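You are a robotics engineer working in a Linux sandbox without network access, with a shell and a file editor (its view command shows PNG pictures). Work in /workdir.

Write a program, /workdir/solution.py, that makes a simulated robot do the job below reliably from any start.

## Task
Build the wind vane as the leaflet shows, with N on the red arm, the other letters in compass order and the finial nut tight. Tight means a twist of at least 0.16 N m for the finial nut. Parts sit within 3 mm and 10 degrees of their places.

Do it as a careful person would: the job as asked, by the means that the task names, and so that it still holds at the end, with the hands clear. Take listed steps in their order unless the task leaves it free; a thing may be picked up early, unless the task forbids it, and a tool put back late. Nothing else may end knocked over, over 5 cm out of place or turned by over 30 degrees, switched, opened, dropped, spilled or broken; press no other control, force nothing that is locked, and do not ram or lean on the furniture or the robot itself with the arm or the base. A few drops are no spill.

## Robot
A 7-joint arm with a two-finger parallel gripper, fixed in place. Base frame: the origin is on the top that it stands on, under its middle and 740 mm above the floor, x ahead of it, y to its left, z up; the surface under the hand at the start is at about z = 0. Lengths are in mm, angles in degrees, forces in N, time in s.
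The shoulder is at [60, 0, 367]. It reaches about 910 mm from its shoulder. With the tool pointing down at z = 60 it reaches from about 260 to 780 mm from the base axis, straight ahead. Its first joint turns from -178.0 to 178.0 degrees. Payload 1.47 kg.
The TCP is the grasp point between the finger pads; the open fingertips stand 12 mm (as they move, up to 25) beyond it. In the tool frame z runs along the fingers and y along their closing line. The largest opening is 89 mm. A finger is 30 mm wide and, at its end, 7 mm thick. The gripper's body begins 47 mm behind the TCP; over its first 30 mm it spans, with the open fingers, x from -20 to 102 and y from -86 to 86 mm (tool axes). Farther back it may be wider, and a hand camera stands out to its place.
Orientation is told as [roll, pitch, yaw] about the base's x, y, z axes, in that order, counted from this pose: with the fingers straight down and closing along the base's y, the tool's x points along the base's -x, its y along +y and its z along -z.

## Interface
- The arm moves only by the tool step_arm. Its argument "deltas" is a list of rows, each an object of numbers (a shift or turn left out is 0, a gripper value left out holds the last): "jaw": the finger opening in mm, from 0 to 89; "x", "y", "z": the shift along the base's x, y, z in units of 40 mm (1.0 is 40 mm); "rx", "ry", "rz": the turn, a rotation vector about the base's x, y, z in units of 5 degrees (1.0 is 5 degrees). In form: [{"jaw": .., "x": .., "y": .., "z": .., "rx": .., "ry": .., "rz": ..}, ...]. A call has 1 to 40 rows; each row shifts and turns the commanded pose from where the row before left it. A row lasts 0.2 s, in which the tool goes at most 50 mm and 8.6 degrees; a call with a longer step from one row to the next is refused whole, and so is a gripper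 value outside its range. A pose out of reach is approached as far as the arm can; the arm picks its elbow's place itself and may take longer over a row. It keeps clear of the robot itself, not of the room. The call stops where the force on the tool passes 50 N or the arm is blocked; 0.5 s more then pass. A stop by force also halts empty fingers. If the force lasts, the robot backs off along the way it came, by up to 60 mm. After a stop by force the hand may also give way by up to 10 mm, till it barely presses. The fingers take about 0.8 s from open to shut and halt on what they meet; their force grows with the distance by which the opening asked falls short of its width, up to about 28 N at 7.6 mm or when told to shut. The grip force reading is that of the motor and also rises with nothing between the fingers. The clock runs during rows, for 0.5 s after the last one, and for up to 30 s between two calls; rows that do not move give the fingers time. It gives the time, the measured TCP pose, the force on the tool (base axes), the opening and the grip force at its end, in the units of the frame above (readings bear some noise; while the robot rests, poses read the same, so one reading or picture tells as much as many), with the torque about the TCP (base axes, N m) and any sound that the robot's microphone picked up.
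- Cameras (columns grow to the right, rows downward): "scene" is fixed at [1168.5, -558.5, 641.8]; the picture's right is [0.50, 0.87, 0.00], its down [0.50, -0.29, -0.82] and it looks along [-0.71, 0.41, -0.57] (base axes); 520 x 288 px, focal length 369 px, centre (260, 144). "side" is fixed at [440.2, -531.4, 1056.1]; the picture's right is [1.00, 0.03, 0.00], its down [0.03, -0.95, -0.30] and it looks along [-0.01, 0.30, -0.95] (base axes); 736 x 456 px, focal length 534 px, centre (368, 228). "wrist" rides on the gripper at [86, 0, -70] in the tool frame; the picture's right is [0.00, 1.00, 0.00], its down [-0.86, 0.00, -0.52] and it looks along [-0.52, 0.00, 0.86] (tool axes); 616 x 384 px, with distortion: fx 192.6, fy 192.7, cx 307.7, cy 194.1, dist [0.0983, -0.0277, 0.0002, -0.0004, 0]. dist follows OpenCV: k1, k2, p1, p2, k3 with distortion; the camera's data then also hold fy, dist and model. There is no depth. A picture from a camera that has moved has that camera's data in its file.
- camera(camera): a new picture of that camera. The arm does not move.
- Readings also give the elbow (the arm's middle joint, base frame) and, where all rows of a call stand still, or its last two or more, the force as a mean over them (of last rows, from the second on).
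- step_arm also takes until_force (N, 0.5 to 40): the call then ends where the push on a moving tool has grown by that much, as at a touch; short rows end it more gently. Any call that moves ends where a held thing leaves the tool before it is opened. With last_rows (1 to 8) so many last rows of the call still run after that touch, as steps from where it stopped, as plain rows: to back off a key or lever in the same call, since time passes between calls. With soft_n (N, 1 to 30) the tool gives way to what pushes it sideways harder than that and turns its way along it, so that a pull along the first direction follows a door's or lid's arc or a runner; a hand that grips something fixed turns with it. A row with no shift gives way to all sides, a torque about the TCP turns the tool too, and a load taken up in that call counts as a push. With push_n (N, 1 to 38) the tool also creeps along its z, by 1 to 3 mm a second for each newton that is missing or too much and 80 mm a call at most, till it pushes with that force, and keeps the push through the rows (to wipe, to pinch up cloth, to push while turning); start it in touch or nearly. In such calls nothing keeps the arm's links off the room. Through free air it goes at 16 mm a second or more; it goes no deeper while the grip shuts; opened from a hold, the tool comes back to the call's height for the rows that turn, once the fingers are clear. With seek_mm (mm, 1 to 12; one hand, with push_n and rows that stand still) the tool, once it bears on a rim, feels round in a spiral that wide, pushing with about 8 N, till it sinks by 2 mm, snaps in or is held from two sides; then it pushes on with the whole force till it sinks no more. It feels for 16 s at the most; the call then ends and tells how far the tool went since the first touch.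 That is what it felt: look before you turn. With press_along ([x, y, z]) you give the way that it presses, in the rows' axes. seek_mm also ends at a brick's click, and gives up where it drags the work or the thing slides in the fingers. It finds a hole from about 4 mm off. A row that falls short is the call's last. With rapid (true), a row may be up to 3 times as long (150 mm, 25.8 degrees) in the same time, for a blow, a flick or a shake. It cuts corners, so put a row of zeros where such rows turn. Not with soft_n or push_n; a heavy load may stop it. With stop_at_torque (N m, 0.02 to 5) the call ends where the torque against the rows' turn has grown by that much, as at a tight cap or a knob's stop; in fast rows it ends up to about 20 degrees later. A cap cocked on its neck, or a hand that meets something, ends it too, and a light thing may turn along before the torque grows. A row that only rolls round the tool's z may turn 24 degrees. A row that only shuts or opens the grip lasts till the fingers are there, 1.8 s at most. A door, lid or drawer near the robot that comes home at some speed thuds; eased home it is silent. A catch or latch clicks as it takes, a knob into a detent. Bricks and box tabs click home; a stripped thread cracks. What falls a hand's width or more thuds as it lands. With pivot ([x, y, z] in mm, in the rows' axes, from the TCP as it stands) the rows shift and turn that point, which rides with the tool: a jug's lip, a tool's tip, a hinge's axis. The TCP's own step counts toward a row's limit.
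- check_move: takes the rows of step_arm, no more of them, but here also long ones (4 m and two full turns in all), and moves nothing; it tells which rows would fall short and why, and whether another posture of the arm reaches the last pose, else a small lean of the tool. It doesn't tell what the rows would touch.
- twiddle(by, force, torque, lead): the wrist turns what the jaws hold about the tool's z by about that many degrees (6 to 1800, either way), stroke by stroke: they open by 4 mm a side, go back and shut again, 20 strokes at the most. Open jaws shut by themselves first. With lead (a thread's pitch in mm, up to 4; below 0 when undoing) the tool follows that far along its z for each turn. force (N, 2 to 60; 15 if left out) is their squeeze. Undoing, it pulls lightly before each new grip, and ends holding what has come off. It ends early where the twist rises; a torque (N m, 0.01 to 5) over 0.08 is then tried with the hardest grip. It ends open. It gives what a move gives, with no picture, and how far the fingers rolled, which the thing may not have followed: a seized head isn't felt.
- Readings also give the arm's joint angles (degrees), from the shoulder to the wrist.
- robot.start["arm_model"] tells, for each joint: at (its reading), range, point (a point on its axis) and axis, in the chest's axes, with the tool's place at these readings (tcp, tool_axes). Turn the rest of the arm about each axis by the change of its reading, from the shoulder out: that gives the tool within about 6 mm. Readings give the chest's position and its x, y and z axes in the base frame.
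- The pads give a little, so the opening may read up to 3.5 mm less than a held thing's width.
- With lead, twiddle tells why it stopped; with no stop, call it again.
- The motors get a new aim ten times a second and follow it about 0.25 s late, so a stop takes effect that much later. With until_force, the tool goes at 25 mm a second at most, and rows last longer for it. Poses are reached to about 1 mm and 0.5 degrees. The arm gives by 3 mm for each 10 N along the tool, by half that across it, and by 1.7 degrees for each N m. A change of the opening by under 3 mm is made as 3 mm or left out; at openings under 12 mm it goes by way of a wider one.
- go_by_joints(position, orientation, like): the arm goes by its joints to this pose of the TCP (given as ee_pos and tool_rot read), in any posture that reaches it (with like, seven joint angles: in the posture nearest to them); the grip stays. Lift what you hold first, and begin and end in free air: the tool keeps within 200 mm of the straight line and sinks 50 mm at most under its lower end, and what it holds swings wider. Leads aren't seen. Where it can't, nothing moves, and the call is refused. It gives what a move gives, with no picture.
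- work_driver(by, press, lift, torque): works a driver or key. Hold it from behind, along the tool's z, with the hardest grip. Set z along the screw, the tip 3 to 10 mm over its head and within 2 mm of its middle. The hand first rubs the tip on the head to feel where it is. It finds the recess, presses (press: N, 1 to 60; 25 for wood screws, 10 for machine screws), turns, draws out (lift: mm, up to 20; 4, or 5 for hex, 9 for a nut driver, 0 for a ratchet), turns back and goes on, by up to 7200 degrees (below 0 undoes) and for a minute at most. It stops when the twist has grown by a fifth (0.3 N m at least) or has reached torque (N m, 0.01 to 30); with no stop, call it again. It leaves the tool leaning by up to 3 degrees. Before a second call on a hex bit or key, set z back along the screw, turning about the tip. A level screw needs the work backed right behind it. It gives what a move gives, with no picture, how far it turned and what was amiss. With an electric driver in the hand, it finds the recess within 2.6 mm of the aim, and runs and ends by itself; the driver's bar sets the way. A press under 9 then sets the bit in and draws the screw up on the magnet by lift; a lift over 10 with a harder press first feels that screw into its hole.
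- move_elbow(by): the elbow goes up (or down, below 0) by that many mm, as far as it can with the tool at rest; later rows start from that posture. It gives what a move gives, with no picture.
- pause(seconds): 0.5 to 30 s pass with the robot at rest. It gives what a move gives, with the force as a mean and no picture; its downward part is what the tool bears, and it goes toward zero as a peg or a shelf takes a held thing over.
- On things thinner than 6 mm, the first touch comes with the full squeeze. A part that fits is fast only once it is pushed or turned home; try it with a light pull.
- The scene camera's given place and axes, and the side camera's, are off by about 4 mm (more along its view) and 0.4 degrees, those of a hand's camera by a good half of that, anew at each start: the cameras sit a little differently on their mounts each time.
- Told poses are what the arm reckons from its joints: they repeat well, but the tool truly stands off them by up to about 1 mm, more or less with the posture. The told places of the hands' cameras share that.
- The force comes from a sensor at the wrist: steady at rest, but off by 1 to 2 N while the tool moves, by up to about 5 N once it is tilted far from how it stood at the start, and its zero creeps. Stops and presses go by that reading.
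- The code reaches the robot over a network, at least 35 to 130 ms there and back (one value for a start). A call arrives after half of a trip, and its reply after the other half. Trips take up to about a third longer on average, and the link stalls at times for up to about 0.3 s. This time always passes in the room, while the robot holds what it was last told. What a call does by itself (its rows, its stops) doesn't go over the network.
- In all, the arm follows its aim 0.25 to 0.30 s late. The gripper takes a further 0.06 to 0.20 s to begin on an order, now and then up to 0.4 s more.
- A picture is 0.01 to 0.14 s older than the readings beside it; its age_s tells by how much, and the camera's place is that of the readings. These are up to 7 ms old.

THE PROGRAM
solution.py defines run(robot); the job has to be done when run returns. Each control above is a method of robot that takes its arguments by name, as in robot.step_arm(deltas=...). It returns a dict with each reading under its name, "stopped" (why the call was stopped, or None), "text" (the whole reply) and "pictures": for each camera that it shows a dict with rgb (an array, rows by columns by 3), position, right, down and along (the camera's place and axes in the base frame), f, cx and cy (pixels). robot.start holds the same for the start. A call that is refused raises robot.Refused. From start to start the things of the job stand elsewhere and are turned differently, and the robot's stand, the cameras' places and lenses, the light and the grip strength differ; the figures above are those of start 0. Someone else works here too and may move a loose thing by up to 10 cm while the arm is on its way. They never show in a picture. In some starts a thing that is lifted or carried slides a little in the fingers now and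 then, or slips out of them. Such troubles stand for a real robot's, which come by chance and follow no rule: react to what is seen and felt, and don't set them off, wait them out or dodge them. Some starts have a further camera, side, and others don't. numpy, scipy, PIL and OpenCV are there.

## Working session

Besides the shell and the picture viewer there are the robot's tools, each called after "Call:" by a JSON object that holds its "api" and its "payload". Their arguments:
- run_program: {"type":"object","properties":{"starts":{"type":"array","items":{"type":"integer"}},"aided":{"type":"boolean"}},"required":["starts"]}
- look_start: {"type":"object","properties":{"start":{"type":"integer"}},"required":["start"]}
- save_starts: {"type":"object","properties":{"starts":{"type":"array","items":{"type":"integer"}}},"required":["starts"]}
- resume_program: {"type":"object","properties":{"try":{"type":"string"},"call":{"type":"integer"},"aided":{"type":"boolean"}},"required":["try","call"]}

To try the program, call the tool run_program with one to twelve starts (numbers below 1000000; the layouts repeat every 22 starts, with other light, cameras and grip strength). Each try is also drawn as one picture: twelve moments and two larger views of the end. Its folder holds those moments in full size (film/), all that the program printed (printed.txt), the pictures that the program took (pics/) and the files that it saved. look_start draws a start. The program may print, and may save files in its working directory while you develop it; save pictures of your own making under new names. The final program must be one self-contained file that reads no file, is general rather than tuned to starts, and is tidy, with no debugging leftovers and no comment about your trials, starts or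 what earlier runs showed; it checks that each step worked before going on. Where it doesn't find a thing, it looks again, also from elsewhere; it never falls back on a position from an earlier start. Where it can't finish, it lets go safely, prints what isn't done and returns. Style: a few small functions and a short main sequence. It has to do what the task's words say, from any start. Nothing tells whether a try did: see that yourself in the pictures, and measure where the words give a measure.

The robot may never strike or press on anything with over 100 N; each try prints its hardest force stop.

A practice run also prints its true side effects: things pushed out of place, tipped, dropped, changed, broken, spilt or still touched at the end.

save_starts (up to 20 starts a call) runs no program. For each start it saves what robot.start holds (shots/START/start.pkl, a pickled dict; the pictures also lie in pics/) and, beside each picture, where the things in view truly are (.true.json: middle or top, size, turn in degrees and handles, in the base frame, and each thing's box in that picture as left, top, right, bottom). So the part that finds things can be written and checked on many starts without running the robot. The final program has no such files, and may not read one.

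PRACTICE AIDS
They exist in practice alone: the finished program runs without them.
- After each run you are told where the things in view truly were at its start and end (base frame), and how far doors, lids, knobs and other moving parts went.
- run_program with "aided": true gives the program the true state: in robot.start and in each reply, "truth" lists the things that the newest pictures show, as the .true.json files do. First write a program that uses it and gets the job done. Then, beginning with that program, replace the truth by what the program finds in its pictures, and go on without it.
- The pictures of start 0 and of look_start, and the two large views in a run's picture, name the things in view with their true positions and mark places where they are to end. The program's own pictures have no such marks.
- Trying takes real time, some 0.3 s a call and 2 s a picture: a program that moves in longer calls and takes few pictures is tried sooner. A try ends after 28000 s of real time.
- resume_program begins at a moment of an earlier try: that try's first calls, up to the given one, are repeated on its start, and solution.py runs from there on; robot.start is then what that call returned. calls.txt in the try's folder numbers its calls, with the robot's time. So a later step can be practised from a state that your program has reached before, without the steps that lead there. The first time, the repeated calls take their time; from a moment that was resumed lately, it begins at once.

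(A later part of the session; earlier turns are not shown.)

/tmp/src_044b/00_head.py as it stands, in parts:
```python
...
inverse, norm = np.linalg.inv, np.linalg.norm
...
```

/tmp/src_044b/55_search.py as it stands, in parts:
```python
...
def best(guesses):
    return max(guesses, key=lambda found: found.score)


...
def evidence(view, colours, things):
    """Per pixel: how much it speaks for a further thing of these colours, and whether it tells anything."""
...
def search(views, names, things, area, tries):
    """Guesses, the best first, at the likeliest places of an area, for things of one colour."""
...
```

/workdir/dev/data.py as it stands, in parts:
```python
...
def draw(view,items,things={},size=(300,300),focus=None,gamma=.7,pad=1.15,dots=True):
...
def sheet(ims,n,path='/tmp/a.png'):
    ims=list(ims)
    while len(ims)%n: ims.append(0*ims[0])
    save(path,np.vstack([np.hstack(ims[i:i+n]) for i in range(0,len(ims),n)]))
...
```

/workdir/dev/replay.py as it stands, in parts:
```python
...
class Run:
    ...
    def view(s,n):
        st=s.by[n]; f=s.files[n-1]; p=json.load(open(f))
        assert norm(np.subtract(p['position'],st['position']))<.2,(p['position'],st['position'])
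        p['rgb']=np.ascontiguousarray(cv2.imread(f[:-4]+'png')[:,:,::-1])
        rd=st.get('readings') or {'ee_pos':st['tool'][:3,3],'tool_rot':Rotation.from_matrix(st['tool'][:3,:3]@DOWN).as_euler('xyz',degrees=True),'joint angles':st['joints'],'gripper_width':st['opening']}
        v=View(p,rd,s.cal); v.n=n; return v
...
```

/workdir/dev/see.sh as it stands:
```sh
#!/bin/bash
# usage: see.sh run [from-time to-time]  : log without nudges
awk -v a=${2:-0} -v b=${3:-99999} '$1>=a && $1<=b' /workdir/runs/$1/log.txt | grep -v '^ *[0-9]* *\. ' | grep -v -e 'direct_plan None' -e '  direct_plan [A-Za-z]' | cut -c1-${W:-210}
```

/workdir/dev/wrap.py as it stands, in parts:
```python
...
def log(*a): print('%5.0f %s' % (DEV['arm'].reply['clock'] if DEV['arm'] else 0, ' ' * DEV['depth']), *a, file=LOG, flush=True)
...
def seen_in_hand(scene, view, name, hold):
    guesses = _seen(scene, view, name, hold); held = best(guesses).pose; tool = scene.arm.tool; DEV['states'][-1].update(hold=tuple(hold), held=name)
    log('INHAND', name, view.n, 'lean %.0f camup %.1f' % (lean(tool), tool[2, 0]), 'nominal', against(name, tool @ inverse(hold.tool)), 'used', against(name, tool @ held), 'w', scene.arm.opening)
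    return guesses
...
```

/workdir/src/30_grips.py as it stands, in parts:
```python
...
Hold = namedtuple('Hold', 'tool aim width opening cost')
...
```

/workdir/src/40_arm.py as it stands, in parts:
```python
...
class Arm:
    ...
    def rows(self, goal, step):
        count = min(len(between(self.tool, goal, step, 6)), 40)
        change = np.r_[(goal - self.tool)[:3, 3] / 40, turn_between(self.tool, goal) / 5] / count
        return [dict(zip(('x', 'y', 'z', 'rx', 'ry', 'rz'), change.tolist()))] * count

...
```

```bash
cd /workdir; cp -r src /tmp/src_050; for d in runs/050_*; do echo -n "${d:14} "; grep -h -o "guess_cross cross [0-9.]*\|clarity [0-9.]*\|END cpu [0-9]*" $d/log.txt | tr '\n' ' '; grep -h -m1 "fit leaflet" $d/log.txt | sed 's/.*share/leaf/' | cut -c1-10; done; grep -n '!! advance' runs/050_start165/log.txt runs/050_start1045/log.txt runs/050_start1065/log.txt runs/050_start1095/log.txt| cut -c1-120
```

```text
1038 guess_cross cross 0.77 clarity 1.05 END cpu 196 leaf 0.61 
1041 guess_cross cross 0.90 clarity 1.08 END cpu 202 leaf 0.60 
1042 guess_cross cross 0.99 clarity 0.91 END cpu 199 leaf 0.50 
1045 guess_cross cross 0.95 clarity 0.99 END cpu 266 leaf 0.74 
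1054 guess_cross cross 0.97 clarity 0.90 END cpu 207 leaf 0.64 
1065 guess_cross cross 0.94 clarity 0.93 END cpu 184 leaf 0.69 
1074 guess_cross cross 0.88 clarity 1.02 END cpu 218 leaf 0.67 
1090 guess_cross cross 0.86 clarity 0.85 END cpu 222 leaf 0.60 
1095 guess_cross cross 0.95 clarity 0.91 END cpu 286 leaf 0.60 
1096 guess_cross cross 1.08 clarity 1.10 END cpu 231 leaf 0.72 
165 guess_cross cross 1.02 clarity 1.04 END cpu 347 leaf 0.69 
171 guess_cross cross 0.99 clarity 1.02 END cpu 226 leaf 0.60 
runs/050_start165/log.txt:423:  821  !! advance it does not go on
runs/050_start165/log.txt:579: 1113  !! advance the hand cannot get at it
runs/050_start165/log.txt:710: 1378  !! advance the held thing left the tool; the commanded pose is now the measured one
runs/050_start165/log.txt:729: 1452  !! advance it is not where it was
runs/050_start165/log.txt:739: 1487  !! advance it is not where it was
runs/050_start165/log.txt:1126: 2276  !! advance the held thing left the tool; the commanded pose is now the measured on
runs/050_start1045/log.txt:258:  635  !! advance the hand cannot get at it
runs/050_start1045/log.txt:485: 1092  !! advance it is not where it was
runs/050_start1065/log.txt:534: 1121  !! advance it is not where it was
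runs/050_start1065/log.txt:540: 1135  !! advance it is not where it was
runs/050_start1095/log.txt:170:  423  !! advance the held thing left the tool; the commanded pose is now the measured on
runs/050_start1095/log.txt:293:  728  !! advance it does not sit on its seat
runs/050_start1095/log.txt:749: 1692  !! advance it slipped out
```

```bash
cd /workdir; W=170 dev/see.sh 050_start165 500 830 | grep -v 'look views\|fit cross' | head -60
```

```text
  521     -> lower True 0s
  522    FELT nominal [-0.  -0.   1.3] seen [  0.5   0.8 -29.6]
  524    lower 3.3
  540    -> lower False 0s
  542    lower 3.3
  557    -> lower False 0s
  559    lower 3.3
  574    -> lower False 0s
  578    carry W Plan(Hold(w5 c13 skew0) lean 20 at [290.4 -13.2  13.8] up [-0. -0.  1.]) 11.5
  579    INHAND W 44 lean 20 camup 0.3 nominal err[-0.9 -0.8 -0.1][   0.    0. -180.] used err[ -0.9  -0.8 -31.1][   1.    0. -180.] w 4.8
  579    sounded W 0.13 err[-303.6   13.   -70.1][157.  65.  28.] W 0.06 err[-304.    13.   -67.6][157.  66.  27.] W 0.10 err[-305.7   13.   -62.6][157.  65.  27.]
  582     lower inf
  646     -> lower True 0s
  647    FELT nominal [12.7 12.2  1.4] seen [ 11.7  11.7 -30. ]
  650    lower 3.3
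  668    -> lower False 0s
  671    lower 3.3
  685    -> lower False 0s
  687    lower 3.3
  688     STOP stopped in row 3: the arm was blocked (arm near the robot's body); the commanded pose is now the measured one [278.1 -25.   76.9] [ 0.6 -0.5  0.2] 4.8
  700     STOP stopped in row 5: the arm was blocked (arm near the robot's body); the commanded pose is now the measured one [278.9 -23.5  73.7] [ 0.3 -0.2  2.4] 4.8
  700    -> lower False 0s
  701    STOP stopped in row 3: the arm was blocked (arm near the robot's body); the commanded pose is now the measured one [278.9 -23.6  75.2] [ 0.7 -0.6  0.3] 4.8
  702    STOP stopped in row 1: the arm was blocked (arm near the robot's body); the commanded pose is now the measured one [279.1 -23.6  75.2] [ 0.8 -0.5  0.2] 4.8
  702    carry W Plan(Hold(w5 c13 skew0) lean 20 at [290.3 -13.6  14. ] up [-0. -0.  1.]) 11.5
  707    INHAND W 45 lean 20 camup 0.3 nominal err[0.6 0.2 1.7][  0.  -0. 180.] used err[-0.4 -0.6  1. ][  3.   3. 180.] w 4.8
  707    sounded W 0.18 err[-301.1   14.1  -67.4][159.  66.  24.] W 0.09 err[-302.9   14.1  -66.6][157.  65.  27.] W 0.10 err[-303.7   14.1  -64.3][157.  65.  27.]
  710     lower inf
  716     -> lower True 0s
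  718    FELT nominal [0.  0.  2.2] seen [0.  0.  2.2]
  720    lower 3.3
  737    -> lower False 0s
  740    lower 3.3
  755    -> lower False 0s
  758    lower 3.3
  774    -> lower False 0s
  778   !! slide_on it does not go on
  778   let_go W Hold(w5 c13 skew0)
  779    parking_plan W Hold(w5 c13 skew0)
  779    -> parking_plan Plan(Hold(w5 c13 skew0) lean 20 at [414.2 265.8   0. ] up [0. 0. 1.]) 0s
  779    set_down W Plan(Hold(w5 c13 skew0) lean 20 at [414.2 265.8   0. ] up [0. 0. 1.])
  779     carry W Plan(Hold(w5 c13 skew0) lean 20 at [414.2 265.8   0. ] up [0. 0. 1.]) 0
  788     INHAND W 46 lean 20 camup 0.3 nominal err[-0.4 -0.9  1.5][  0.  -0. 180.] used err[-0.  -0.1  1.1][   5.    2. -180.] w 4.8
  790     lower inf
  802     -> lower True 0s
  802     release W Hold(w5 c13 skew0)
  821  !! advance it does not go on
  821  advance W
  821   inspect W
```

```bash
cd /workdir; W=170 dev/see.sh 050_start1045 560 760 | grep -v 'look views\|fit cross' | head -40; echo; W=190 dev/see.sh 050_start165 1378 1560 | grep -v 'look views\|fit cross' | head -40
```

```text
  562   slide_on S Plan(Hold(w5 c0 skew0) lean 0 at [438.3 -14.1  14.3] up [ 0. -0.  1.])
  562    carry S Plan(Hold(w5 c0 skew0) lean 0 at [438.3 -14.1  14.3] up [ 0. -0.  1.]) 11.5
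  569    INHAND S 50 lean 0 camup -0.0 nominal err[-0.3  0.4  0.5][-0. -0.  0.] used err[-0.5  0.7  0.3][-1.  0. -1.] w 4.8
  574    lower 3.3
  598    -> lower True 0s
  598    release S Hold(w5 c0 skew0)
  601    confirm S
  611     fit S [51, 52] share 0.63 moved [0.1 0.3 0.2] [-0.3 -0.1  1.1] err[-0.6  0.3 -0.3][-0. -0.  0.]
  611  advance bearing
  611   inspect bearing
  635    -> search bearing 1.13 err[ 0.1 -0.2  0.1]0.0 bearing 1.13 err[ 0.  -0.2  0.1]0.0 bearing 1.12 err[ 0.  -0.2  0.1]0.0 0s
  635   staging_plan bearing
  635   -> staging_plan None 0s
  635   staging_plan bearing
  635   -> staging_plan None 0s
  635   staging_plan bearing None
  635   -> staging_plan None 0s
  635  !! advance the hand cannot get at it
  635  advance bearing
  635   inspect bearing
  657    -> search bearing 1.14 err[-0.3 -0.1 -0.2]0.0 bearing 1.14 err[-0.3 -0.1 -0.2]0.0 bearing 1.14 err[-0.3 -0.1 -0.2]0.0 0s
  657   -> direct_plan Plan(Hold(w26 c48 skew0) lean 50 at [364.1  60.3 142.7] up [-0. -0.  1.]) 0s
  657   grip bearing Hold(w26 c48 skew0)
  668    fit bearing [59] share 0.73 moved [ 0.3  0.1 -0.5] [-0.2  0.5 -0.1] err[-0.1 -0.  -0.7]0.0
  674    shut 25.5 F [-0.3  0.  -0.7] lean 50
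  677   fit_bearing bearing Plan(Hold(w26 c48 skew0) lean 50 at [364.1  60.3 142.7] up [-0. -0.  1.])
  677    carry bearing Plan(Hold(w26 c48 skew0) lean 50 at [364.1  60.3 142.7] up [-0. -0.  1.]) 3
  680    INHAND bearing 60 lean 50 camup 0.8 nominal err[-0.3  0.2 -0.8]0.0 used err[-0.3  0.4 -0.9]1.0 w 25.5
  685    press 3.5
  697    press 3.5
  700    press 3.5
  704    press 14
  711    release bearing Hold(w26 c48 skew0)
  715    press_bearing
  722     press 41

 1378  !! advance the held thing left the tool; the commanded pose is now the measured one
 1378  advance hub
 1378   find_on_cross hub
 1394   -> find_on_cross False 2s
 1394   find_again hub
 1412    -> search hub 0.65 err[152.1 347.   12.9][  0. -25.] hub 0.65 err[152.1 347.   12.9][  0. -51.] hub 0.65 err[152.1 347.   12.9][  0. -27.] 11s
 1412    discovered hub err[152.1 347.   12.9][  0. -25.] |
 1412   -> find_again True 12s
 1412   inspect hub
 1438    -> search hub 0.65 err[152.2 347.2  13.4][ 0. -4.] hub 0.65 err[152.3 347.2  13.4][  0. -30.] hub 0.65 err[152.2 347.2  13.5][  0. -51.] 5s
 1438   -> direct_plan Plan(Hold(w54 c8 skew0) lean 30 at [363.9  60.   60.8] up [-0.  0.  1.]) 1s
 1438   grip hub Hold(w54 c8 skew0)
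 1452    fit hub [86] share 0.37 moved [-0.2  0.2 -1. ] [0.6 0.2 1.6] err[152.  347.5  12.7][  1. -25.]
 1452   !! grip it is not where it was
 1452  !! advance it is not where it was
 1452  advance hub
 1452   inspect hub
 1473    -> search hub 0.64 err[152.2 347.   13.5][ 0. 53.] hub 0.64 err[152.3 347.1  13.4][  0. -53.] hub 0.64 err[152.3 347.1  13.4][  0. -10.] 5s
 1473   -> direct_plan Plan(Hold(w54 c8 skew0) lean 30 at [363.9  60.   60.8] up [-0.  0.  1.]) 1s
 1473   grip hub Hold(w54 c8 skew0)
 1487    fit hub [90] share 0.38 moved [-0.2  0.2 -1.9] [ 0.5  0.9 -0.2] err[152.  347.1  12.1][  1. -28.]
 1487   !! grip it is not where it was
 1487  !! advance it is not where it was
 1487  advance hub
 1487   inspect hub
 1506    -> search hub 0.88 err[151.7 347.1  -0.1][179. -26.] hub 0.87 err[151.7 347.1  -0.1][179.  23.] hub 0.65 err[152.1 347.3  13.3][ 0. 55.] 1s
 1506   staging_plan hub
 1506    -> direct_plan Plan(Hold(w54 c23 skew0) lean 60 at [363.9  60.   60.8] up [-0.  0.  1.]) 0s
 1506   -> staging_plan Plan(Hold(w54 c23 skew0) lean 42 at [  66.6 -317.8   27.1] up [0. 1. 0.]) 2s
 1506   grip hub Hold(w54 c23 skew0)
 1517    fit hub [94] share 0.66 moved [ 0.3 -1.3 -1.8] [ 0.3 -0.4 -0.1] err[152.1 345.9  -1.9][180. -26.]
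 1523    shut 53.6 F [1.9 0.4 0.8] lean 50
 1526   set_down hub Plan(Hold(w54 c23 skew0) lean 42 at [  66.6 -317.8   27.1] up [0. 1. 0.])
 1526    carry hub Plan(Hold(w54 c23 skew0) lean 42 at [  66.6 -317.8   27.1] up [0. 1. 0.]) 0
 1526      -> route  18s
 1551     -> travel None 18s
 1551    INHAND hub 95 lean 42 camup -0.6 nominal err[ 1.5 -0.8 -1.1][ 90. -60.] used err[ 0.5 -1.5 -0.1][ 90. -60.] w 53.6
 1553    lower inf
```

```bash
cd /workdir; W=170 dev/see.sh 050_start165 400 522 | grep -v 'look views' | head -30; cat > /tmp/v.py <<'E'
exec(open('/workdir/dev/replay.py').read())
R=Run('050_start165'); ims=[]
for n in (42,43,44,45):
    st=R.by[n]; v=R.view(n); T=st['tool']@inverse(st['hold'][0]); ims.append(draw(v,[('W',T)],st['things'],pad=2.2,size=(380,380),gamma=1.3))
    m=evidence(v,['white'],st['things']); v.rgb=np.uint8(np.dstack([np.clip(m[...,0],0,1),m[...,1]*0.4,np.clip(-m[...,0],0,1)*.6])*255); ims.append(draw(v,[('W',T)],pad=2.2,size=(380,380),dots=False))
sheet(ims,4)
E
OMP_NUM_THREADS=1 python /tmp/v.py
```

```text
  409     fit cross [37, 38] share 0.56 moved [ 0.1 -0.1 -0.3] [ 0.1 -0.2  0.1] err[ 0.3 -0.4  0. ][ 0. -0.  0.]
  409     fit E [37, 38] share 0.60 moved [ 0.2  0.  -0.1] [-0.2  0.  -0.1] err[-0.3  0.1  0.3][ 0. -0. -0.]
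  409  advance W
  409   inspect W
  429    -> search W 0.95 err[-0.2 -0.2  0.3][ -0.  -0. 180.] S 0.57 err[-98.2  43.9  -0.2][0. 0. 0.] S 0.56 err[-98.2  43.9  -0.2][  0.  -0. 179.] 0s
  429   -> direct_plan Plan(Hold(w5 c13 skew0) lean 20 at [290.1 -14.4  13.6] up [-0. -0.  1.]) 2s
  429   grip W Hold(w5 c13 skew0)
  438    fit W [42] share 0.56 moved [-0.   0.4 -0.3] [ 0.1 -0.3  0.4] err[-0.2  0.2  0.1][   0.    0. -180.]
  443    shut 4.8 F [ 0.1 -0.4  0.5] lean 20
  446   slide_on W Plan(Hold(w5 c13 skew0) lean 20 at [290.1 -14.4  13.6] up [-0. -0.  1.])
  446    carry W Plan(Hold(w5 c13 skew0) lean 20 at [290.1 -14.4  13.6] up [-0. -0.  1.]) 11.5
  456    INHAND W 43 lean 20 camup 0.3 nominal err[-0.1 -1.3 -0.2][   0.    0. -180.] used err[ -0.4  -1.2 -31.2][ -1.   0. 180.] w 4.8
  456    fit cross [43] share 0.50 moved [0.6 1.  0.1] [-0.   0.  -0.2] err[0.8 0.6 0.1][ 0. -0. -0.]
  456    sounded W 0.20 err[-301.9   14.3  -69.3][158.  67.  26.] W 0.15 err[-302.7   14.4  -67.9][157.  66.  27.] W 0.14 err[-304.3   14.4  -63.5][157.  66.  28.]
  458     lower inf
  521     -> lower True 0s
  522    FELT nominal [-0.  -0.   1.3] seen [  0.5   0.8 -29.6]Traceback (most recent call last):
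  File "/tmp/v.py", line 4, in <module>
    st=R.by[n]; v=R.view(n); T=st['tool']@inverse(st['hold'][0]); ims.append(draw(v,[('W',T)],st['things'],pad=2.2,size=(380,380),gamma=1.3))
                                                  ~~^^^^^^^^
KeyError: 'hold'
```

View /tmp/a.png

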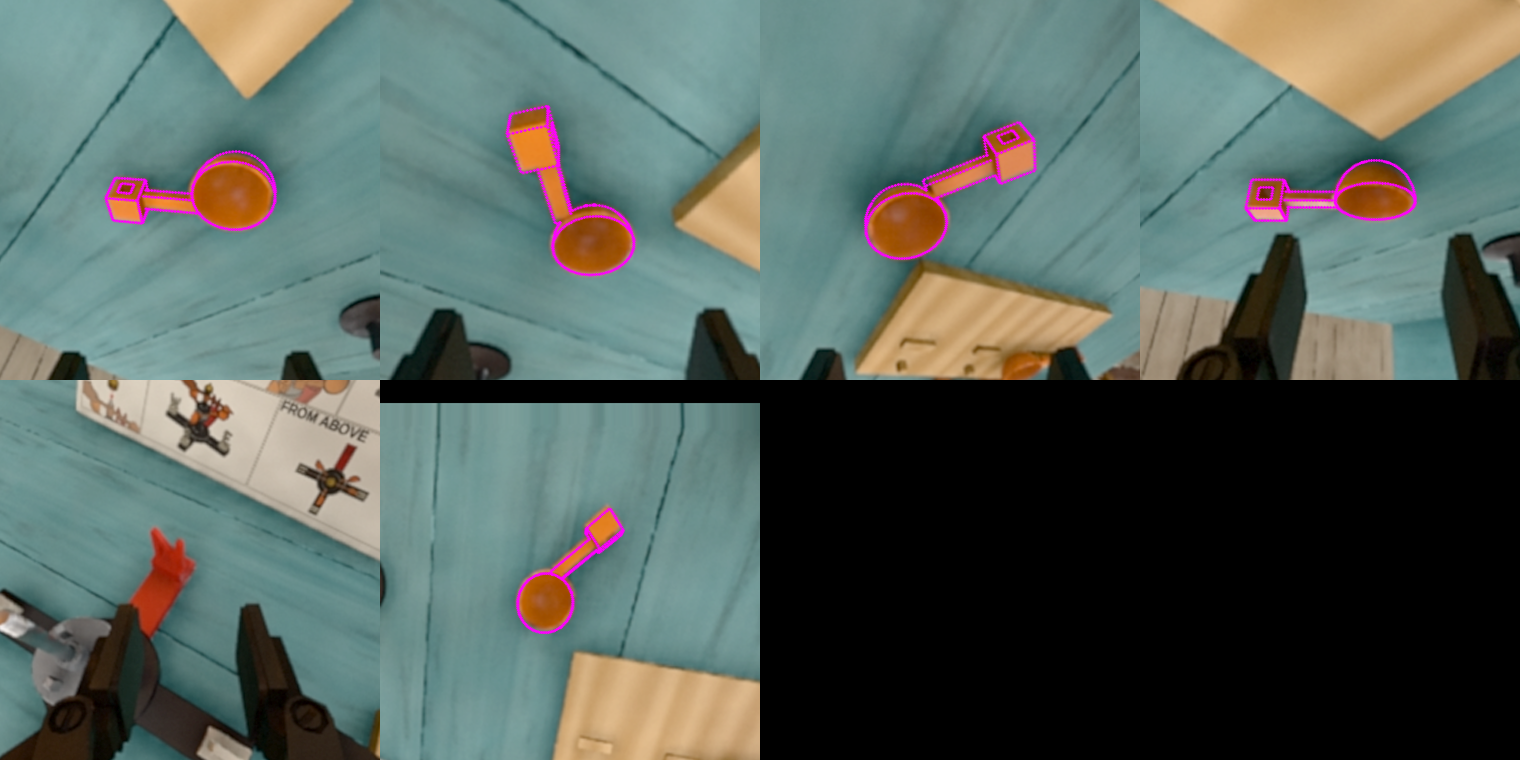

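```bash
cd /workdir; sed -i 's/for n in (42,43,44,45)/for n in (43,44,45,46)/' /tmp/v.py; OMP_NUM_THREADS=1 python /tmp/v.py && echo drawn; awk '$1>=456 && $1<=575' runs/050_start165/log.txt | cut -c1-110 | grep '\. ' | awk 'NR%5==1 || NR>44' | head -40
```

```text
drawn
  456    INHAND W 43 lean 20 camup 0.3 nominal err[-0.1 -1.3 -0.2][   0.    0. -180.] used err[ -0.4  -1.2 -31
  461      . [-0.   0.  -0.9] [290.6 -20.8 107.5] F [ 0.1 -0.5  0.2] 4.8
  468      . [-0.  -0.1 -0.9] [290.7 -21.  104.1] F [ 0.  -0.8  0.4] 4.8
  475      . [ 0.   0.1 -0.9] [290.7 -20.3  99.5] F [ 0.2 -0.4  0.5] 4.8
  482      . [ 0.  -0.  -0.9] [290.8 -20.3  96.1] F [ 0.4 -0.7  0.4] 4.8
  489      . [-0.  -0.  -0.9] [290.5 -20.5  91.7] F [ 0.2 -0.5  0.1] 4.8
  496      . [ 0.   0.  -0.9] [290.5 -20.5  87.2] F [ 0.3 -0.7  0.5] 4.8
  503      . [ 0.  -0.  -0.9] [290.5 -20.7  83.8] F [ 0.7 -0.7  0.1] 4.8
  510      . [ 0.1  0.  -0.9] [290.4 -20.7  79.6] F [ 0.4 -0.3  0. ] 4.8
  515      . [ 0.  -0.  -0.9] [290.2 -20.6  76.3] F [ 0.6 -0.2  0.3] 4.8
  517      . [ 0.1  0.  -0.9] [290.2 -20.6  76.3] F [ 0.5 -0.2  0.3] 4.8
  518      . [ 0.   0.  -0.9] [290.2 -20.7  75. ] F [ 0.3 -0.7  0.4] 4.8
  520      . [ 0.  -0.  -0.9] [289.9 -20.6  73.9] F [ 0.6 -0.5  0.4] 4.8
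  521      . [ 0.1  0.  -0.9] [290.8 -21.1  73.7] F [-0.2 -0.4  3.1] 4.8
  522     . [0. 0. 6.] [291.  -20.8  79.2] F [ 0.4 -0.6  0.2] 4.8
  522    FELT nominal [-0.  -0.   1.3] seen [  0.5   0.8 -29.6]
  524    . 0.0 [286.1 -17.7  79. ] F [ 0.2 -0.3  0.2] 4.8
  526     . [ 0.5 -0.  -2.4] [287.1 -17.9  76.4] F [ 0.4 -0.5  0.2] 4.8
  527     . [-0.2  0.1 -0.9] [287.1 -17.6  75.6] F [ 0.4 -0.8  0.4] 4.8
  528     . [-0.2 -0.1 -0.9] [286.6 -17.3  75.4] F [ 0.5 -0.4  0.3] 4.8
  530     . [ 0.1 -0.3 -0.9] [287.  -17.8  74.3] F [ 0.1 -0.5  0. ] 4.8
  531     . [-0.  -0.  -0.9] [287.1 -17.7  73.9] F [-0.4 -0.5  3.1] 4.8
  535     . circle 1.1 [287.  -17.9  73.9] F [ 0.4 -0.5  0.5] 4.8
  536     . [ 0.  -0.  -0.9] [287.2 -17.8  73.9] F [-0.5 -0.7  4.7] 4.8
  540     . circle 1.7 [287.8 -18.2  73.7] F [ 0.1 -1.8  5.1] 4.8
  541    . [0. 0. 4.] [286.6 -17.6  75.9] F [ 0.4 -0.3  0.5] 4.8
  543     . [-0.   0.1 -2.3] [286.  -16.9  76.2] F [ 0.2 -0.4  0. ] 4.8
  545     . [-0.1 -0.  -0.9] [286.1 -17.   75.1] F [ 0.1 -0.5 -0.1] 4.8
  546     . [-0.2  0.1 -0.9] [286.1 -17.   75.1] F [ 0.1 -0.5 -0.2] 4.8
  547     . [-0.2  0.1 -0.9] [286.  -17.1  73.9] F [ 0.5 -0.8 -0.1] 4.8
  549     . [ 0.  -0.1 -0.9] [286.1 -17.   73.6] F [ 0.  -0.6  3.9] 4.8
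  552     . circle 1.1 [286.4 -17.3  73.6] F [-0.5 -1.2  5. ] 4.8
  556     . circle 1.7 [285.4 -18.1  73.4] F [-0.4 -2.7  1.7] 4.8
  557     . [-0.1 -0.4 -0.9] [284.9 -18.1  72.6] F [-1.8 -3.1  3.9] 4.8
  558    . [0. 0. 4.] [285.7 -18.   76.2] F [0.5 0.  0.1] 4.8
  561     . [ 0.   0.1 -1.6] [286.9 -19.6  76.8] F [ 0.4 -0.6  0.3] 4.8
  562     . [ 0.   0.1 -0.9] [287.3 -18.4  75.6] F [ 0.4 -0.2  0.7] 4.8
  564     . [-0.3 -0.7 -0.9] [286.9 -19.2  75.3] F [ 0.7 -0.7  0.4] 4.8
  565     . [ 0.  -0.2 -0.9] [286.7 -19.1  74.4] F [ 0.8 -0.8  0.5] 4.8
  566     . [ 0.1 -0.1 -0.9] [286.9 -19.3  73.7] F [ 0.  -0.5  1.8] 4.8
```

View /tmp/a.png

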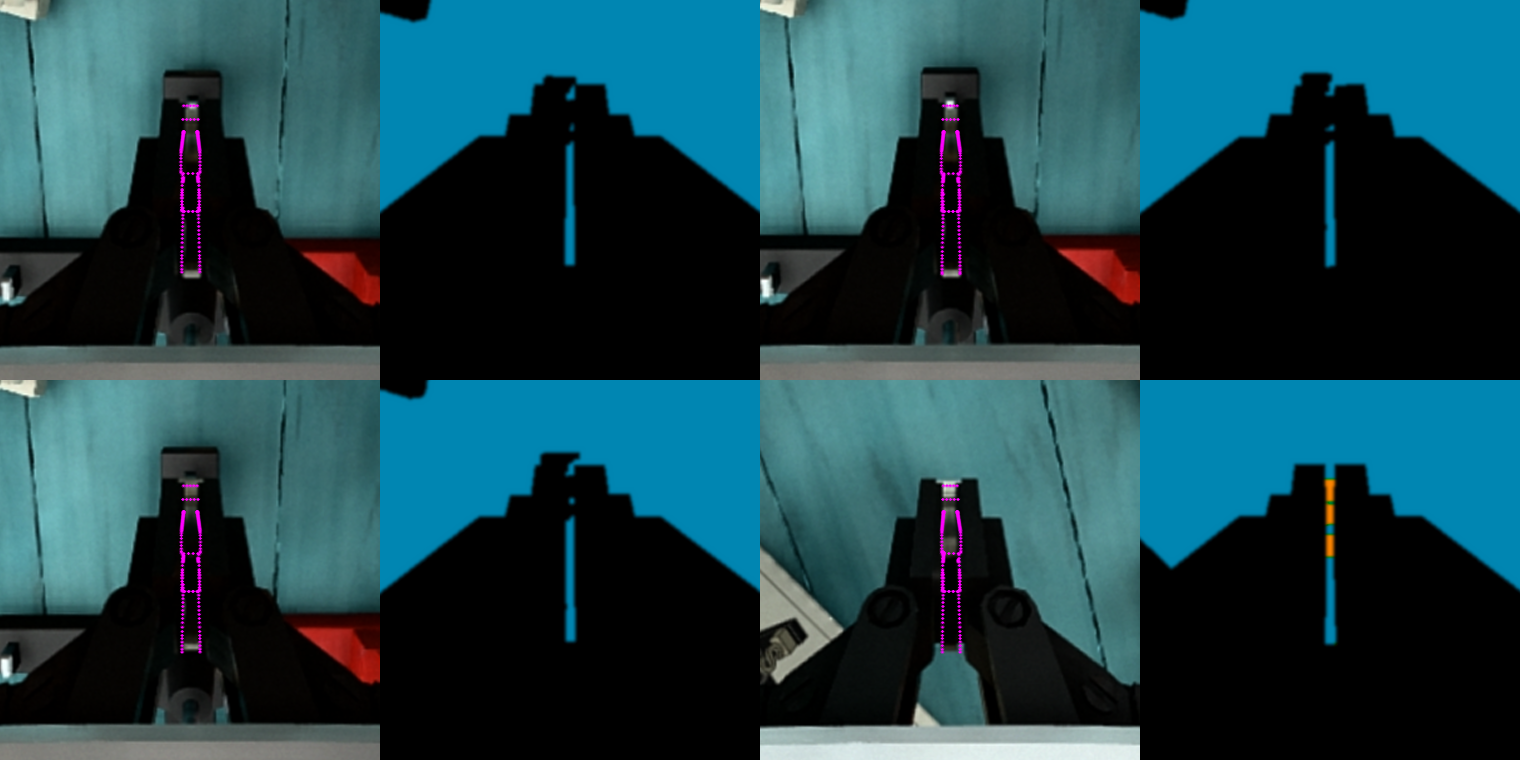

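```bash
cd /workdir; cat > /tmp/ih.py <<'E'
exec(open('/workdir/dev/replay.py').read())
import re
class A: pass
for d in sorted(glob.glob('/workdir/runs/0[45]*_*'))[int(sys.argv[1])::2]:
    name=os.path.basename(d)
    if name=='044_start165': continue
    R=None
    for l in open(d+'/log.txt'):
        m=re.search(r'INHAND (\w+(?: \d)?) (\d+) lean (\d+) camup (\S+) nominal err\[([^\]]*)\].*used err\[([^\]]*)\]',l)
        if not m: continue
        a,b=[np.array(m.group(k).split(),float) for k in (5,6)]
        if norm(a-b)<3.5 and not 3.5<norm(a)<40: continue
        R=R or Run(name); n=int(m.group(2)); st=R.by[n]; S=A(); S.arm=A(); S.arm.tool=st['tool']; S.things=st['things']
        g=seen_in_hand(S,R.view(n),m.group(1),Hold(*st['hold']))
        print('%.2f'%best(g).score,'nom %.2f'%g[0].score,name[9:],m.group(1)[:5],'lean',m.group(3),'errs %.0f %.0f'%(norm(a),norm(b)),'GOOD' if norm(b)<norm(a) else 'BAD' if norm(a)<40 else '?',flush=True)
E
(OMP_NUM_THREADS=1 python /tmp/ih.py 0 > /tmp/o0 & OMP_NUM_THREADS=1 python /tmp/ih.py 1 > /tmp/o1; wait); sort -n /tmp/o0 /tmp/o1 | awk '$1<0.62' | cut -c1-60 | column -c 200; cat /tmp/o0 /tmp/o1 | awk '$1>=0.62{c[$NF]++} END{for(k in c) print k,c[k]}'
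```

```text
BAD 13
GOOD 16bash: column: command not found
```

```bash
sort -n /tmp/o0 /tmp/o1 | cut -c1-60 | paste - - 
```

```text
0.11 nom 0.09 160 E lean 20 errs 2 20 BAD	0.13 nom 0.09 152 scoop lean 30 errs 10 10 BAD
0.16 nom 0.14 143 E lean 20 errs 1 30 BAD	0.16 nom 0.16 1045 E lean 20 errs 4 13 BAD
0.19 nom 0.18 115 S lean 20 errs 1 31 BAD	0.21 nom 0.18 162 S lean 40 errs 1 24 BAD
0.22 nom 0.13 165 W lean 20 errs 1 31 BAD	0.22 nom 0.14 143 W lean 20 errs 0 27 BAD
0.22 nom 0.21 151 S lean 20 errs 4 1 GOOD	0.23 nom 0.20 168 E lean 30 errs 2 28 BAD
0.25 nom 0.20 165 W lean 20 errs 1 31 BAD	0.25 nom 0.24 157 S lean 30 errs 1 19 BAD
0.26 nom 0.26 141 S lean 0 errs 5 5 GOOD	0.27 nom 0.19 165 W lean 20 errs 1 33 BAD
0.29 nom 0.27 121 W lean 20 errs 1 31 BAD	0.31 nom 0.29 107 S lean 20 errs 1 16 BAD
0.32 nom 0.32 106 S lean 0 errs 4 2 GOOD	0.32 nom 0.32 141 scoop lean 50 errs 4 4 BAD
0.33 nom 0.33 151 E lean 0 errs 4 2 GOOD	0.36 nom 0.36 1090 S lean 0 errs 4 2 GOOD
0.36 nom 0.36 1090 S lean 0 errs 4 3 GOOD	0.36 nom 0.36 123 S lean 0 errs 5 5 GOOD
0.37 nom 0.33 110 N lean 30 errs 1 28 BAD	0.38 nom 0.32 135 S lean 30 errs 0 27 BAD
0.40 nom 0.24 152 scoop lean 60 errs 12 2 GOOD	0.40 nom 0.39 171 E lean 0 errs 4 1 GOOD
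0.41 nom 0.41 141 scoop lean 50 errs 4 4 BAD	0.41 nom 0.41 172 W lean 0 errs 4 2 GOOD
0.42 nom 0.28 152 scoop lean 60 errs 12 4 GOOD	0.43 nom 0.27 154 E lean 0 errs 12 0 GOOD
0.43 nom 0.43 171 N lean 10 errs 4 3 GOOD	0.44 nom 0.44 151 W lean 0 errs 4 3 GOOD
0.45 nom 0.45 120 E lean 0 errs 6 5 GOOD	0.45 nom 0.45 157 E lean 0 errs 5 3 GOOD
0.46 nom 0.45 111 N lean 0 errs 16 1 GOOD	0.47 nom 0.47 131 scoop lean 60 errs 5 7 BAD
0.48 nom 0.48 159 scoop lean 30 errs 4 4 GOOD	0.49 nom 0.24 152 scoop lean 60 errs 12 4 GOOD
0.49 nom 0.40 131 scoop lean 60 errs 7 7 BAD	0.50 nom 0.28 113 hub lean 40 errs 6 5 GOOD
0.51 nom 0.51 157 E lean 0 errs 5 4 GOOD	0.54 nom 0.51 111 hub lean 40 errs 3 3 GOOD
0.54 nom 0.54 130 E lean 0 errs 4 3 GOOD	0.57 nom 0.57 113 scoop lean 30 errs 4 4 BAD
0.59 nom 0.55 113 S lean 30 errs 2 18 BAD	0.61 nom 0.50 151 vane lean 0 errs 3 2 GOOD
0.62 nom 0.48 114 cover lean 0 errs 6 1 GOOD	0.64 nom 0.42 159 hub lean 40 errs 5 2 GOOD
0.66 nom 0.66 127 scoop lean 50 errs 4 2 GOOD	0.68 nom 0.49 106 hub lean 40 errs 5 2 GOOD
0.68 nom 0.68 1095 scoop lean 20 errs 4 4 BAD	0.68 nom 0.68 123 hub lean 40 errs 5 4 GOOD
0.69 nom 0.69 170 scoop lean 29 errs 5 5 GOOD	0.70 nom 0.69 150 scoop lean 60 errs 2 4 BAD
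0.71 nom 0.58 120 nut lean 0 errs 5 1 GOOD	0.71 nom 0.64 157 nut lean 0 errs 4 2 GOOD
0.72 nom 0.56 143 S lean 0 errs 13 3 GOOD	0.74 nom 0.51 172 E lean 20 errs 5 4 GOOD
0.74 nom 0.74 115 scoop lean 20 errs 3 7 BAD	0.75 nom 0.74 155 scoop lean 60 errs 2 5 BAD
0.76 nom 0.65 172 scoop lean 60 errs 2 5 BAD	0.76 nom 0.76 108 scoop lean 50 errs 1 5 BAD
0.77 nom 0.52 129 scoop lean 0 errs 4 2 GOOD	0.77 nom 0.69 172 scoop lean 0 errs 2 3 BAD
0.77 nom 0.75 165 scoop lean 60 errs 1 4 BAD	0.78 nom 0.78 116 scoop lean 60 errs 2 5 BAD
0.79 nom 0.79 128 scoop lean 60 errs 2 5 BAD	0.81 nom 0.81 124 scoop lean 60 errs 2 4 BAD
0.82 nom 0.82 171 scoop lean 49 errs 4 1 GOOD	0.83 nom 0.83 110 scoop lean 15 errs 4 3 GOOD
0.85 nom 0.85 131 scoop lean 60 errs 3 5 BAD	0.89 nom 0.89 166 scoop lean 54 errs 4 4 GOOD
0.93 nom 0.93 131 scoop lean 54 errs 4 3 GOOD	0.95 nom 0.83 123 nut lean 40 errs 1 5 BAD
0.98 nom 0.88 109 beari lean 0 errs 3 1 GOOD	
```

```bash
cd /workdir; python - <<'E'
import glob,re,numpy as np
np.set_printoptions(precision=1,suppress=True)
tot=0
for f in sorted(glob.glob('runs/0[45]*_*/log.txt')):
    if '044_start165' in f: continue
    L=open(f).read().split('\n'); part=None; rows=[]; zero=None; last=None
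    for l in L:
        m=re.search(r'(slide_on|screw_on_nut|set_down) (\w+)',l)
        if m and '!!' not in l: part=m.group(2)
        m=re.search(r'\. (circle \S+|\[[^\]]*\]|0\.0) \[([^\]]*)\] F \[([^\]]*)\]',l)
        if m:
            p,F=[np.array(m.group(k).split(),float) for k in (2,3)]
            if m.group(1)=='0.0': zero=F
            rows.append((m.group(1),p,F-(zero if zero is not None else 0)))
        if re.search(r'\d +lower ',l): rows=[]; tot+=1
        if '-> lower False' in l and rows:
            first=next((r for r in rows if r[2][2]>1.6),rows[-1]); F=rows[-1][2]
            print(f[14:-8],l.split()[0],part[:5],'sunk %.1f'%(first[1][2]-rows[-1][1][2]),'lat %.1f z %.1f'%(np.hypot(*F[:2]),F[2]),end=' | ')
print(tot)
E
```

```text
106 441 S sunk 0.1 lat 1.6 z 4.2 | 106 454 S sunk 3.5 lat 5.6 z 2.1 | 106 1654 cover sunk 0.0 lat 0.9 z 2.6 | 108 859 scoop sunk 0.4 lat 0.6 z 3.0 | 108 883 scoop sunk 0.2 lat 0.6 z 2.7 | 108 905 scoop sunk 0.3 lat 0.9 z 3.0 | 110 932 scoop sunk 0.0 lat 0.8 z 3.5 | 110 948 scoop sunk -0.2 lat 1.2 z 2.9 | 110 964 scoop sunk 0.2 lat 1.0 z 2.7 | 110 986 scoop sunk 0.3 lat 1.4 z 3.6 | 110 1004 scoop sunk 0.4 lat 0.8 z 3.5 | 110 1021 scoop sunk 0.1 lat 0.5 z 3.5 | 110 1577 scoop sunk 0.3 lat 0.5 z 2.8 | 110 1597 scoop sunk 0.6 lat 0.8 z 3.0 | 110 1618 scoop sunk 0.7 lat 0.5 z 2.9 | 111 818 scoop sunk 0.7 lat 0.9 z 2.9 | 111 834 scoop sunk 0.2 lat 0.3 z 2.9 | 111 851 scoop sunk 0.1 lat 0.4 z 3.4 | 111 872 scoop sunk 0.0 lat 0.6 z 2.8 | 113 1202 cover sunk 39.6 lat 0.6 z 2.5 | 121 1175 scoop sunk 0.0 lat 0.9 z 3.4 | 120 1016 scoop sunk 1.4 lat 1.4 z 2.6 | 122 791 scoop sunk 0.8 lat 1.1 z 1.8 | 124 949 scoop sunk 0.0 lat 1.5 z 3.5 | 125 706 hub sunk 0.0 lat 3.8 z 10.4 | 125 811 scoop sunk 0.3 lat 2.3 z 2.2 | 129 1388 scoop sunk 0.0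 lat 0.5 z 2.9 | 129 1525 cover sunk 39.2 lat 1.9 z 3.7 | 130 1074 scoop sunk 0.2 lat 0.9 z 3.4 | 131 165 N sunk 1.1 lat 3.4 z 2.6 | 131 988 scoop sunk 0.5 lat 0.8 z 3.0 | 131 1010 scoop sunk 1.2 lat 0.9 z 3.1 | 131 1032 scoop sunk 1.1 lat 1.0 z 2.9 | 132 1059 scoop sunk 1.1 lat 1.9 z 1.8 | 133 766 scoop sunk 0.8 lat 2.5 z 1.9 | 133 787 scoop sunk 0.2 lat 0.6 z 2.8 | 133 808 scoop sunk 0.2 lat 0.6 z 3.4 | 133 838 scoop sunk 0.3 lat 0.6 z 3.3 | 134 1573 scoop sunk 0.1 lat 0.2 z 2.7 | 136 975 scoop sunk 0.2 lat 0.9 z 3.0 | 136 998 scoop sunk 0.4 lat 0.4 z 2.8 | 136 1021 scoop sunk 0.6 lat 0.2 z 2.9 | 141 1091 scoop sunk 0.6 lat 0.7 z 3.5 | 141 1110 scoop sunk 0.2 lat 0.3 z 3.2 | 141 1130 scoop sunk 0.4 lat 0.3 z 3.5 | 151 226 E sunk 1.4 lat 2.3 z 2.9 | 151 256 E sunk 9.9 lat 1.3 z 3.6 | 151 1173 scoop sunk -0.1 lat 0.8 z 3.7 | 151 1425 vane sunk 2.2 lat 2.5 z 2.0 | 151 1449 vane sunk 0.2 lat 0.7 z 4.6 | 151 1471 vane sunk 0.0 lat 0.5 z 4.8 | 151 1540 vane sunk 1.0 lat 2.7 z 2.3 | 151 1564 vane sunk 0.0 lat 2.1 z 5.4 | 151 1590 vane sunk 2.5 lat 1.2 z 3.7 | 151 1647 vane sunk 12.6 lat 0.9 z 3.4 | 152 690 hub sunk 0.1 lat 1.9 z 4.0 | 152 980 scoop sunk 4.2 lat 1.2 z 4.1 | 152 997 scoop sunk -0.1 lat 0.8 z 2.5 | 152 1015 scoop sunk 2.1 lat 1.4 z 2.1 | 152 1046 scoop sunk 2.8 lat 1.6 z 2.5 | 152 1062 scoop sunk 0.6 lat 0.4 z 1.8 | 152 1076 scoop sunk 1.5 lat 2.3 z 3.0 | 152 1104 scoop sunk 1.0 lat 2.0 z 2.1 | 152 1122 scoop sunk -0.2 lat 2.3 z 2.2 | 152 1135 scoop sunk 1.3 lat 1.7 z 2.1 | 154 151 N sunk 0.0 lat 1.1 z 3.6 | 154 167 N sunk 0.9 lat 2.4 z 2.4 | 154 183 N sunk -0.1 lat 1.1 z 3.5 | 154 220 N sunk 0.0 lat 0.7 z 3.9 | 154 239 N sunk -0.3 lat 0.6 z 3.5 | 154 1155 scoop sunk 0.9 lat 1.6 z 2.4 | 156 1194 scoop sunk 0.1 lat 0.8 z 3.0 | 157 229 E sunk 0.0 lat 1.0 z 3.0 | 157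 239 E sunk -0.1 lat 1.8 z 4.6 | 157 250 E sunk -0.1 lat 1.2 z 3.1 | 157 896 scoop sunk 1.5 lat 1.0 z 2.4 | 157 912 scoop sunk 2.4 lat 2.8 z 3.9 | 157 1180 scoop sunk 0.6 lat 0.8 z 2.7 | 159 778 hub sunk 15.5 lat 0.8 z 4.4 | 159 801 hub sunk 0.0 lat 0.2 z 4.5 | 159 823 hub sunk 0.0 lat 0.3 z 3.9 | 159 345 W sunk 0.2 lat 2.0 z 3.3 | 159 1181 scoop sunk 0.7 lat 0.2 z 3.3 | 159 1204 scoop sunk 0.3 lat 0.8 z 2.6 | 159 1229 scoop sunk 2.0 lat 1.1 z 2.3 | 159 1271 scoop sunk 0.1 lat 0.6 z 2.7 | 159 1291 scoop sunk 0.5 lat 0.6 z 3.1 | 159 1311 scoop sunk 0.8 lat 0.6 z 3.3 | 159 1352 scoop sunk 3.7 lat 0.6 z 3.0 | 159 1372 scoop sunk 0.6 lat 0.6 z 3.2 | 159 1392 scoop sunk 0.6 lat 0.8 z 4.4 | 162 1498 scoop sunk 0.1 lat 0.5 z 3.2 | 162 1549 scoop sunk 0.3 lat 0.4 z 3.6 | 162 1688 scoop sunk 0.5 lat 0.9 z 3.5 | 162 1711 scoop sunk 0.4 lat 0.6 z 3.3 | 166 1017 scoop sunk 0.8 lat 1.7 z 1.8 | 166 1202 scoop sunk 0.2 lat 0.4 z 3.1 | 166 1317 scoop sunk 0.3 lat 0.8 z 2.4 | 167 948 scoop sunk 0.3 lat 0.2 z 4.0 | 167 966 scoop sunk 0.1 lat 0.4 z 3.1 | 167 986 scoop sunk 0.3 lat 0.6 z 2.9 | 168 1158 scoop sunk 1.1 lat 1.7 z 1.7 | 168 1179 scoop sunk 0.1 lat 0.9 z 2.8 | 168 1201 scoop sunk 1.2 lat 1.6 z 1.9 | 168 1244 scoop sunk 0.3 lat 0.6 z 3.0 | 169 401 S sunk 1.0 lat 2.9 z 3.6 | 172 1099 scoop sunk 1.4 lat 1.4 z 1.7 | 172 1118 scoop sunk 0.4 lat 0.3 z 3.4 | 1042 393 S sunk 1.8 lat 2.7 z 2.2 | 1042 410 S sunk 1.4 lat 1.8 z 3.1 | 1090 451 S sunk 0.0 lat 0.7 z 3.7 | 1095 232 E sunk 0.6 lat 2.6 z 2.4 | 1096 1191 scoop sunk 0.2 lat 1.1 z 2.9 | 1096 1216 scoop sunk 0.2 lat 1.3 z 3.2 | 165 348 E sunk 1.1 lat 2.1 z 2.1 | 165 363 E sunk -0.1 lat 2.1 z 4.7 | 165 540 W sunk 0.2 lat 1.5 z 4.9 | 165 557 W sunk 1.0 lat 3.4 z 3.7 | 165 574 W sunk 0.9 lat 3.0 z 2.1 | 165 668 W sunk 0.6 lat 2.9 z 16.7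 | 165 685 W sunk 0.5 lat 3.0 z 18.0 | 165 700 W sunk 0.3 lat 0.9 z 2.6 | 165 737 W sunk 0.1 lat 1.7 z 6.5 | 165 755 W sunk 0.3 lat 0.8 z 6.6 | 165 774 W sunk 1.2 lat 2.4 z 2.5 | 165 958 W sunk 1.1 lat 2.2 z 2.0 | 171 1150 scoop sunk 0.4 lat 0.9 z 3.6 | 171 1173 scoop sunk 0.1 lat 1.1 z 3.2 | 171 1196 scoop sunk 0.1 lat 1.5 z 3.3 | 171 1236 scoop sunk 0.0 lat 0.3 z 1.7 | 171 1255 scoop sunk 0.6 lat 1.2 z 3.4 | 1108
```

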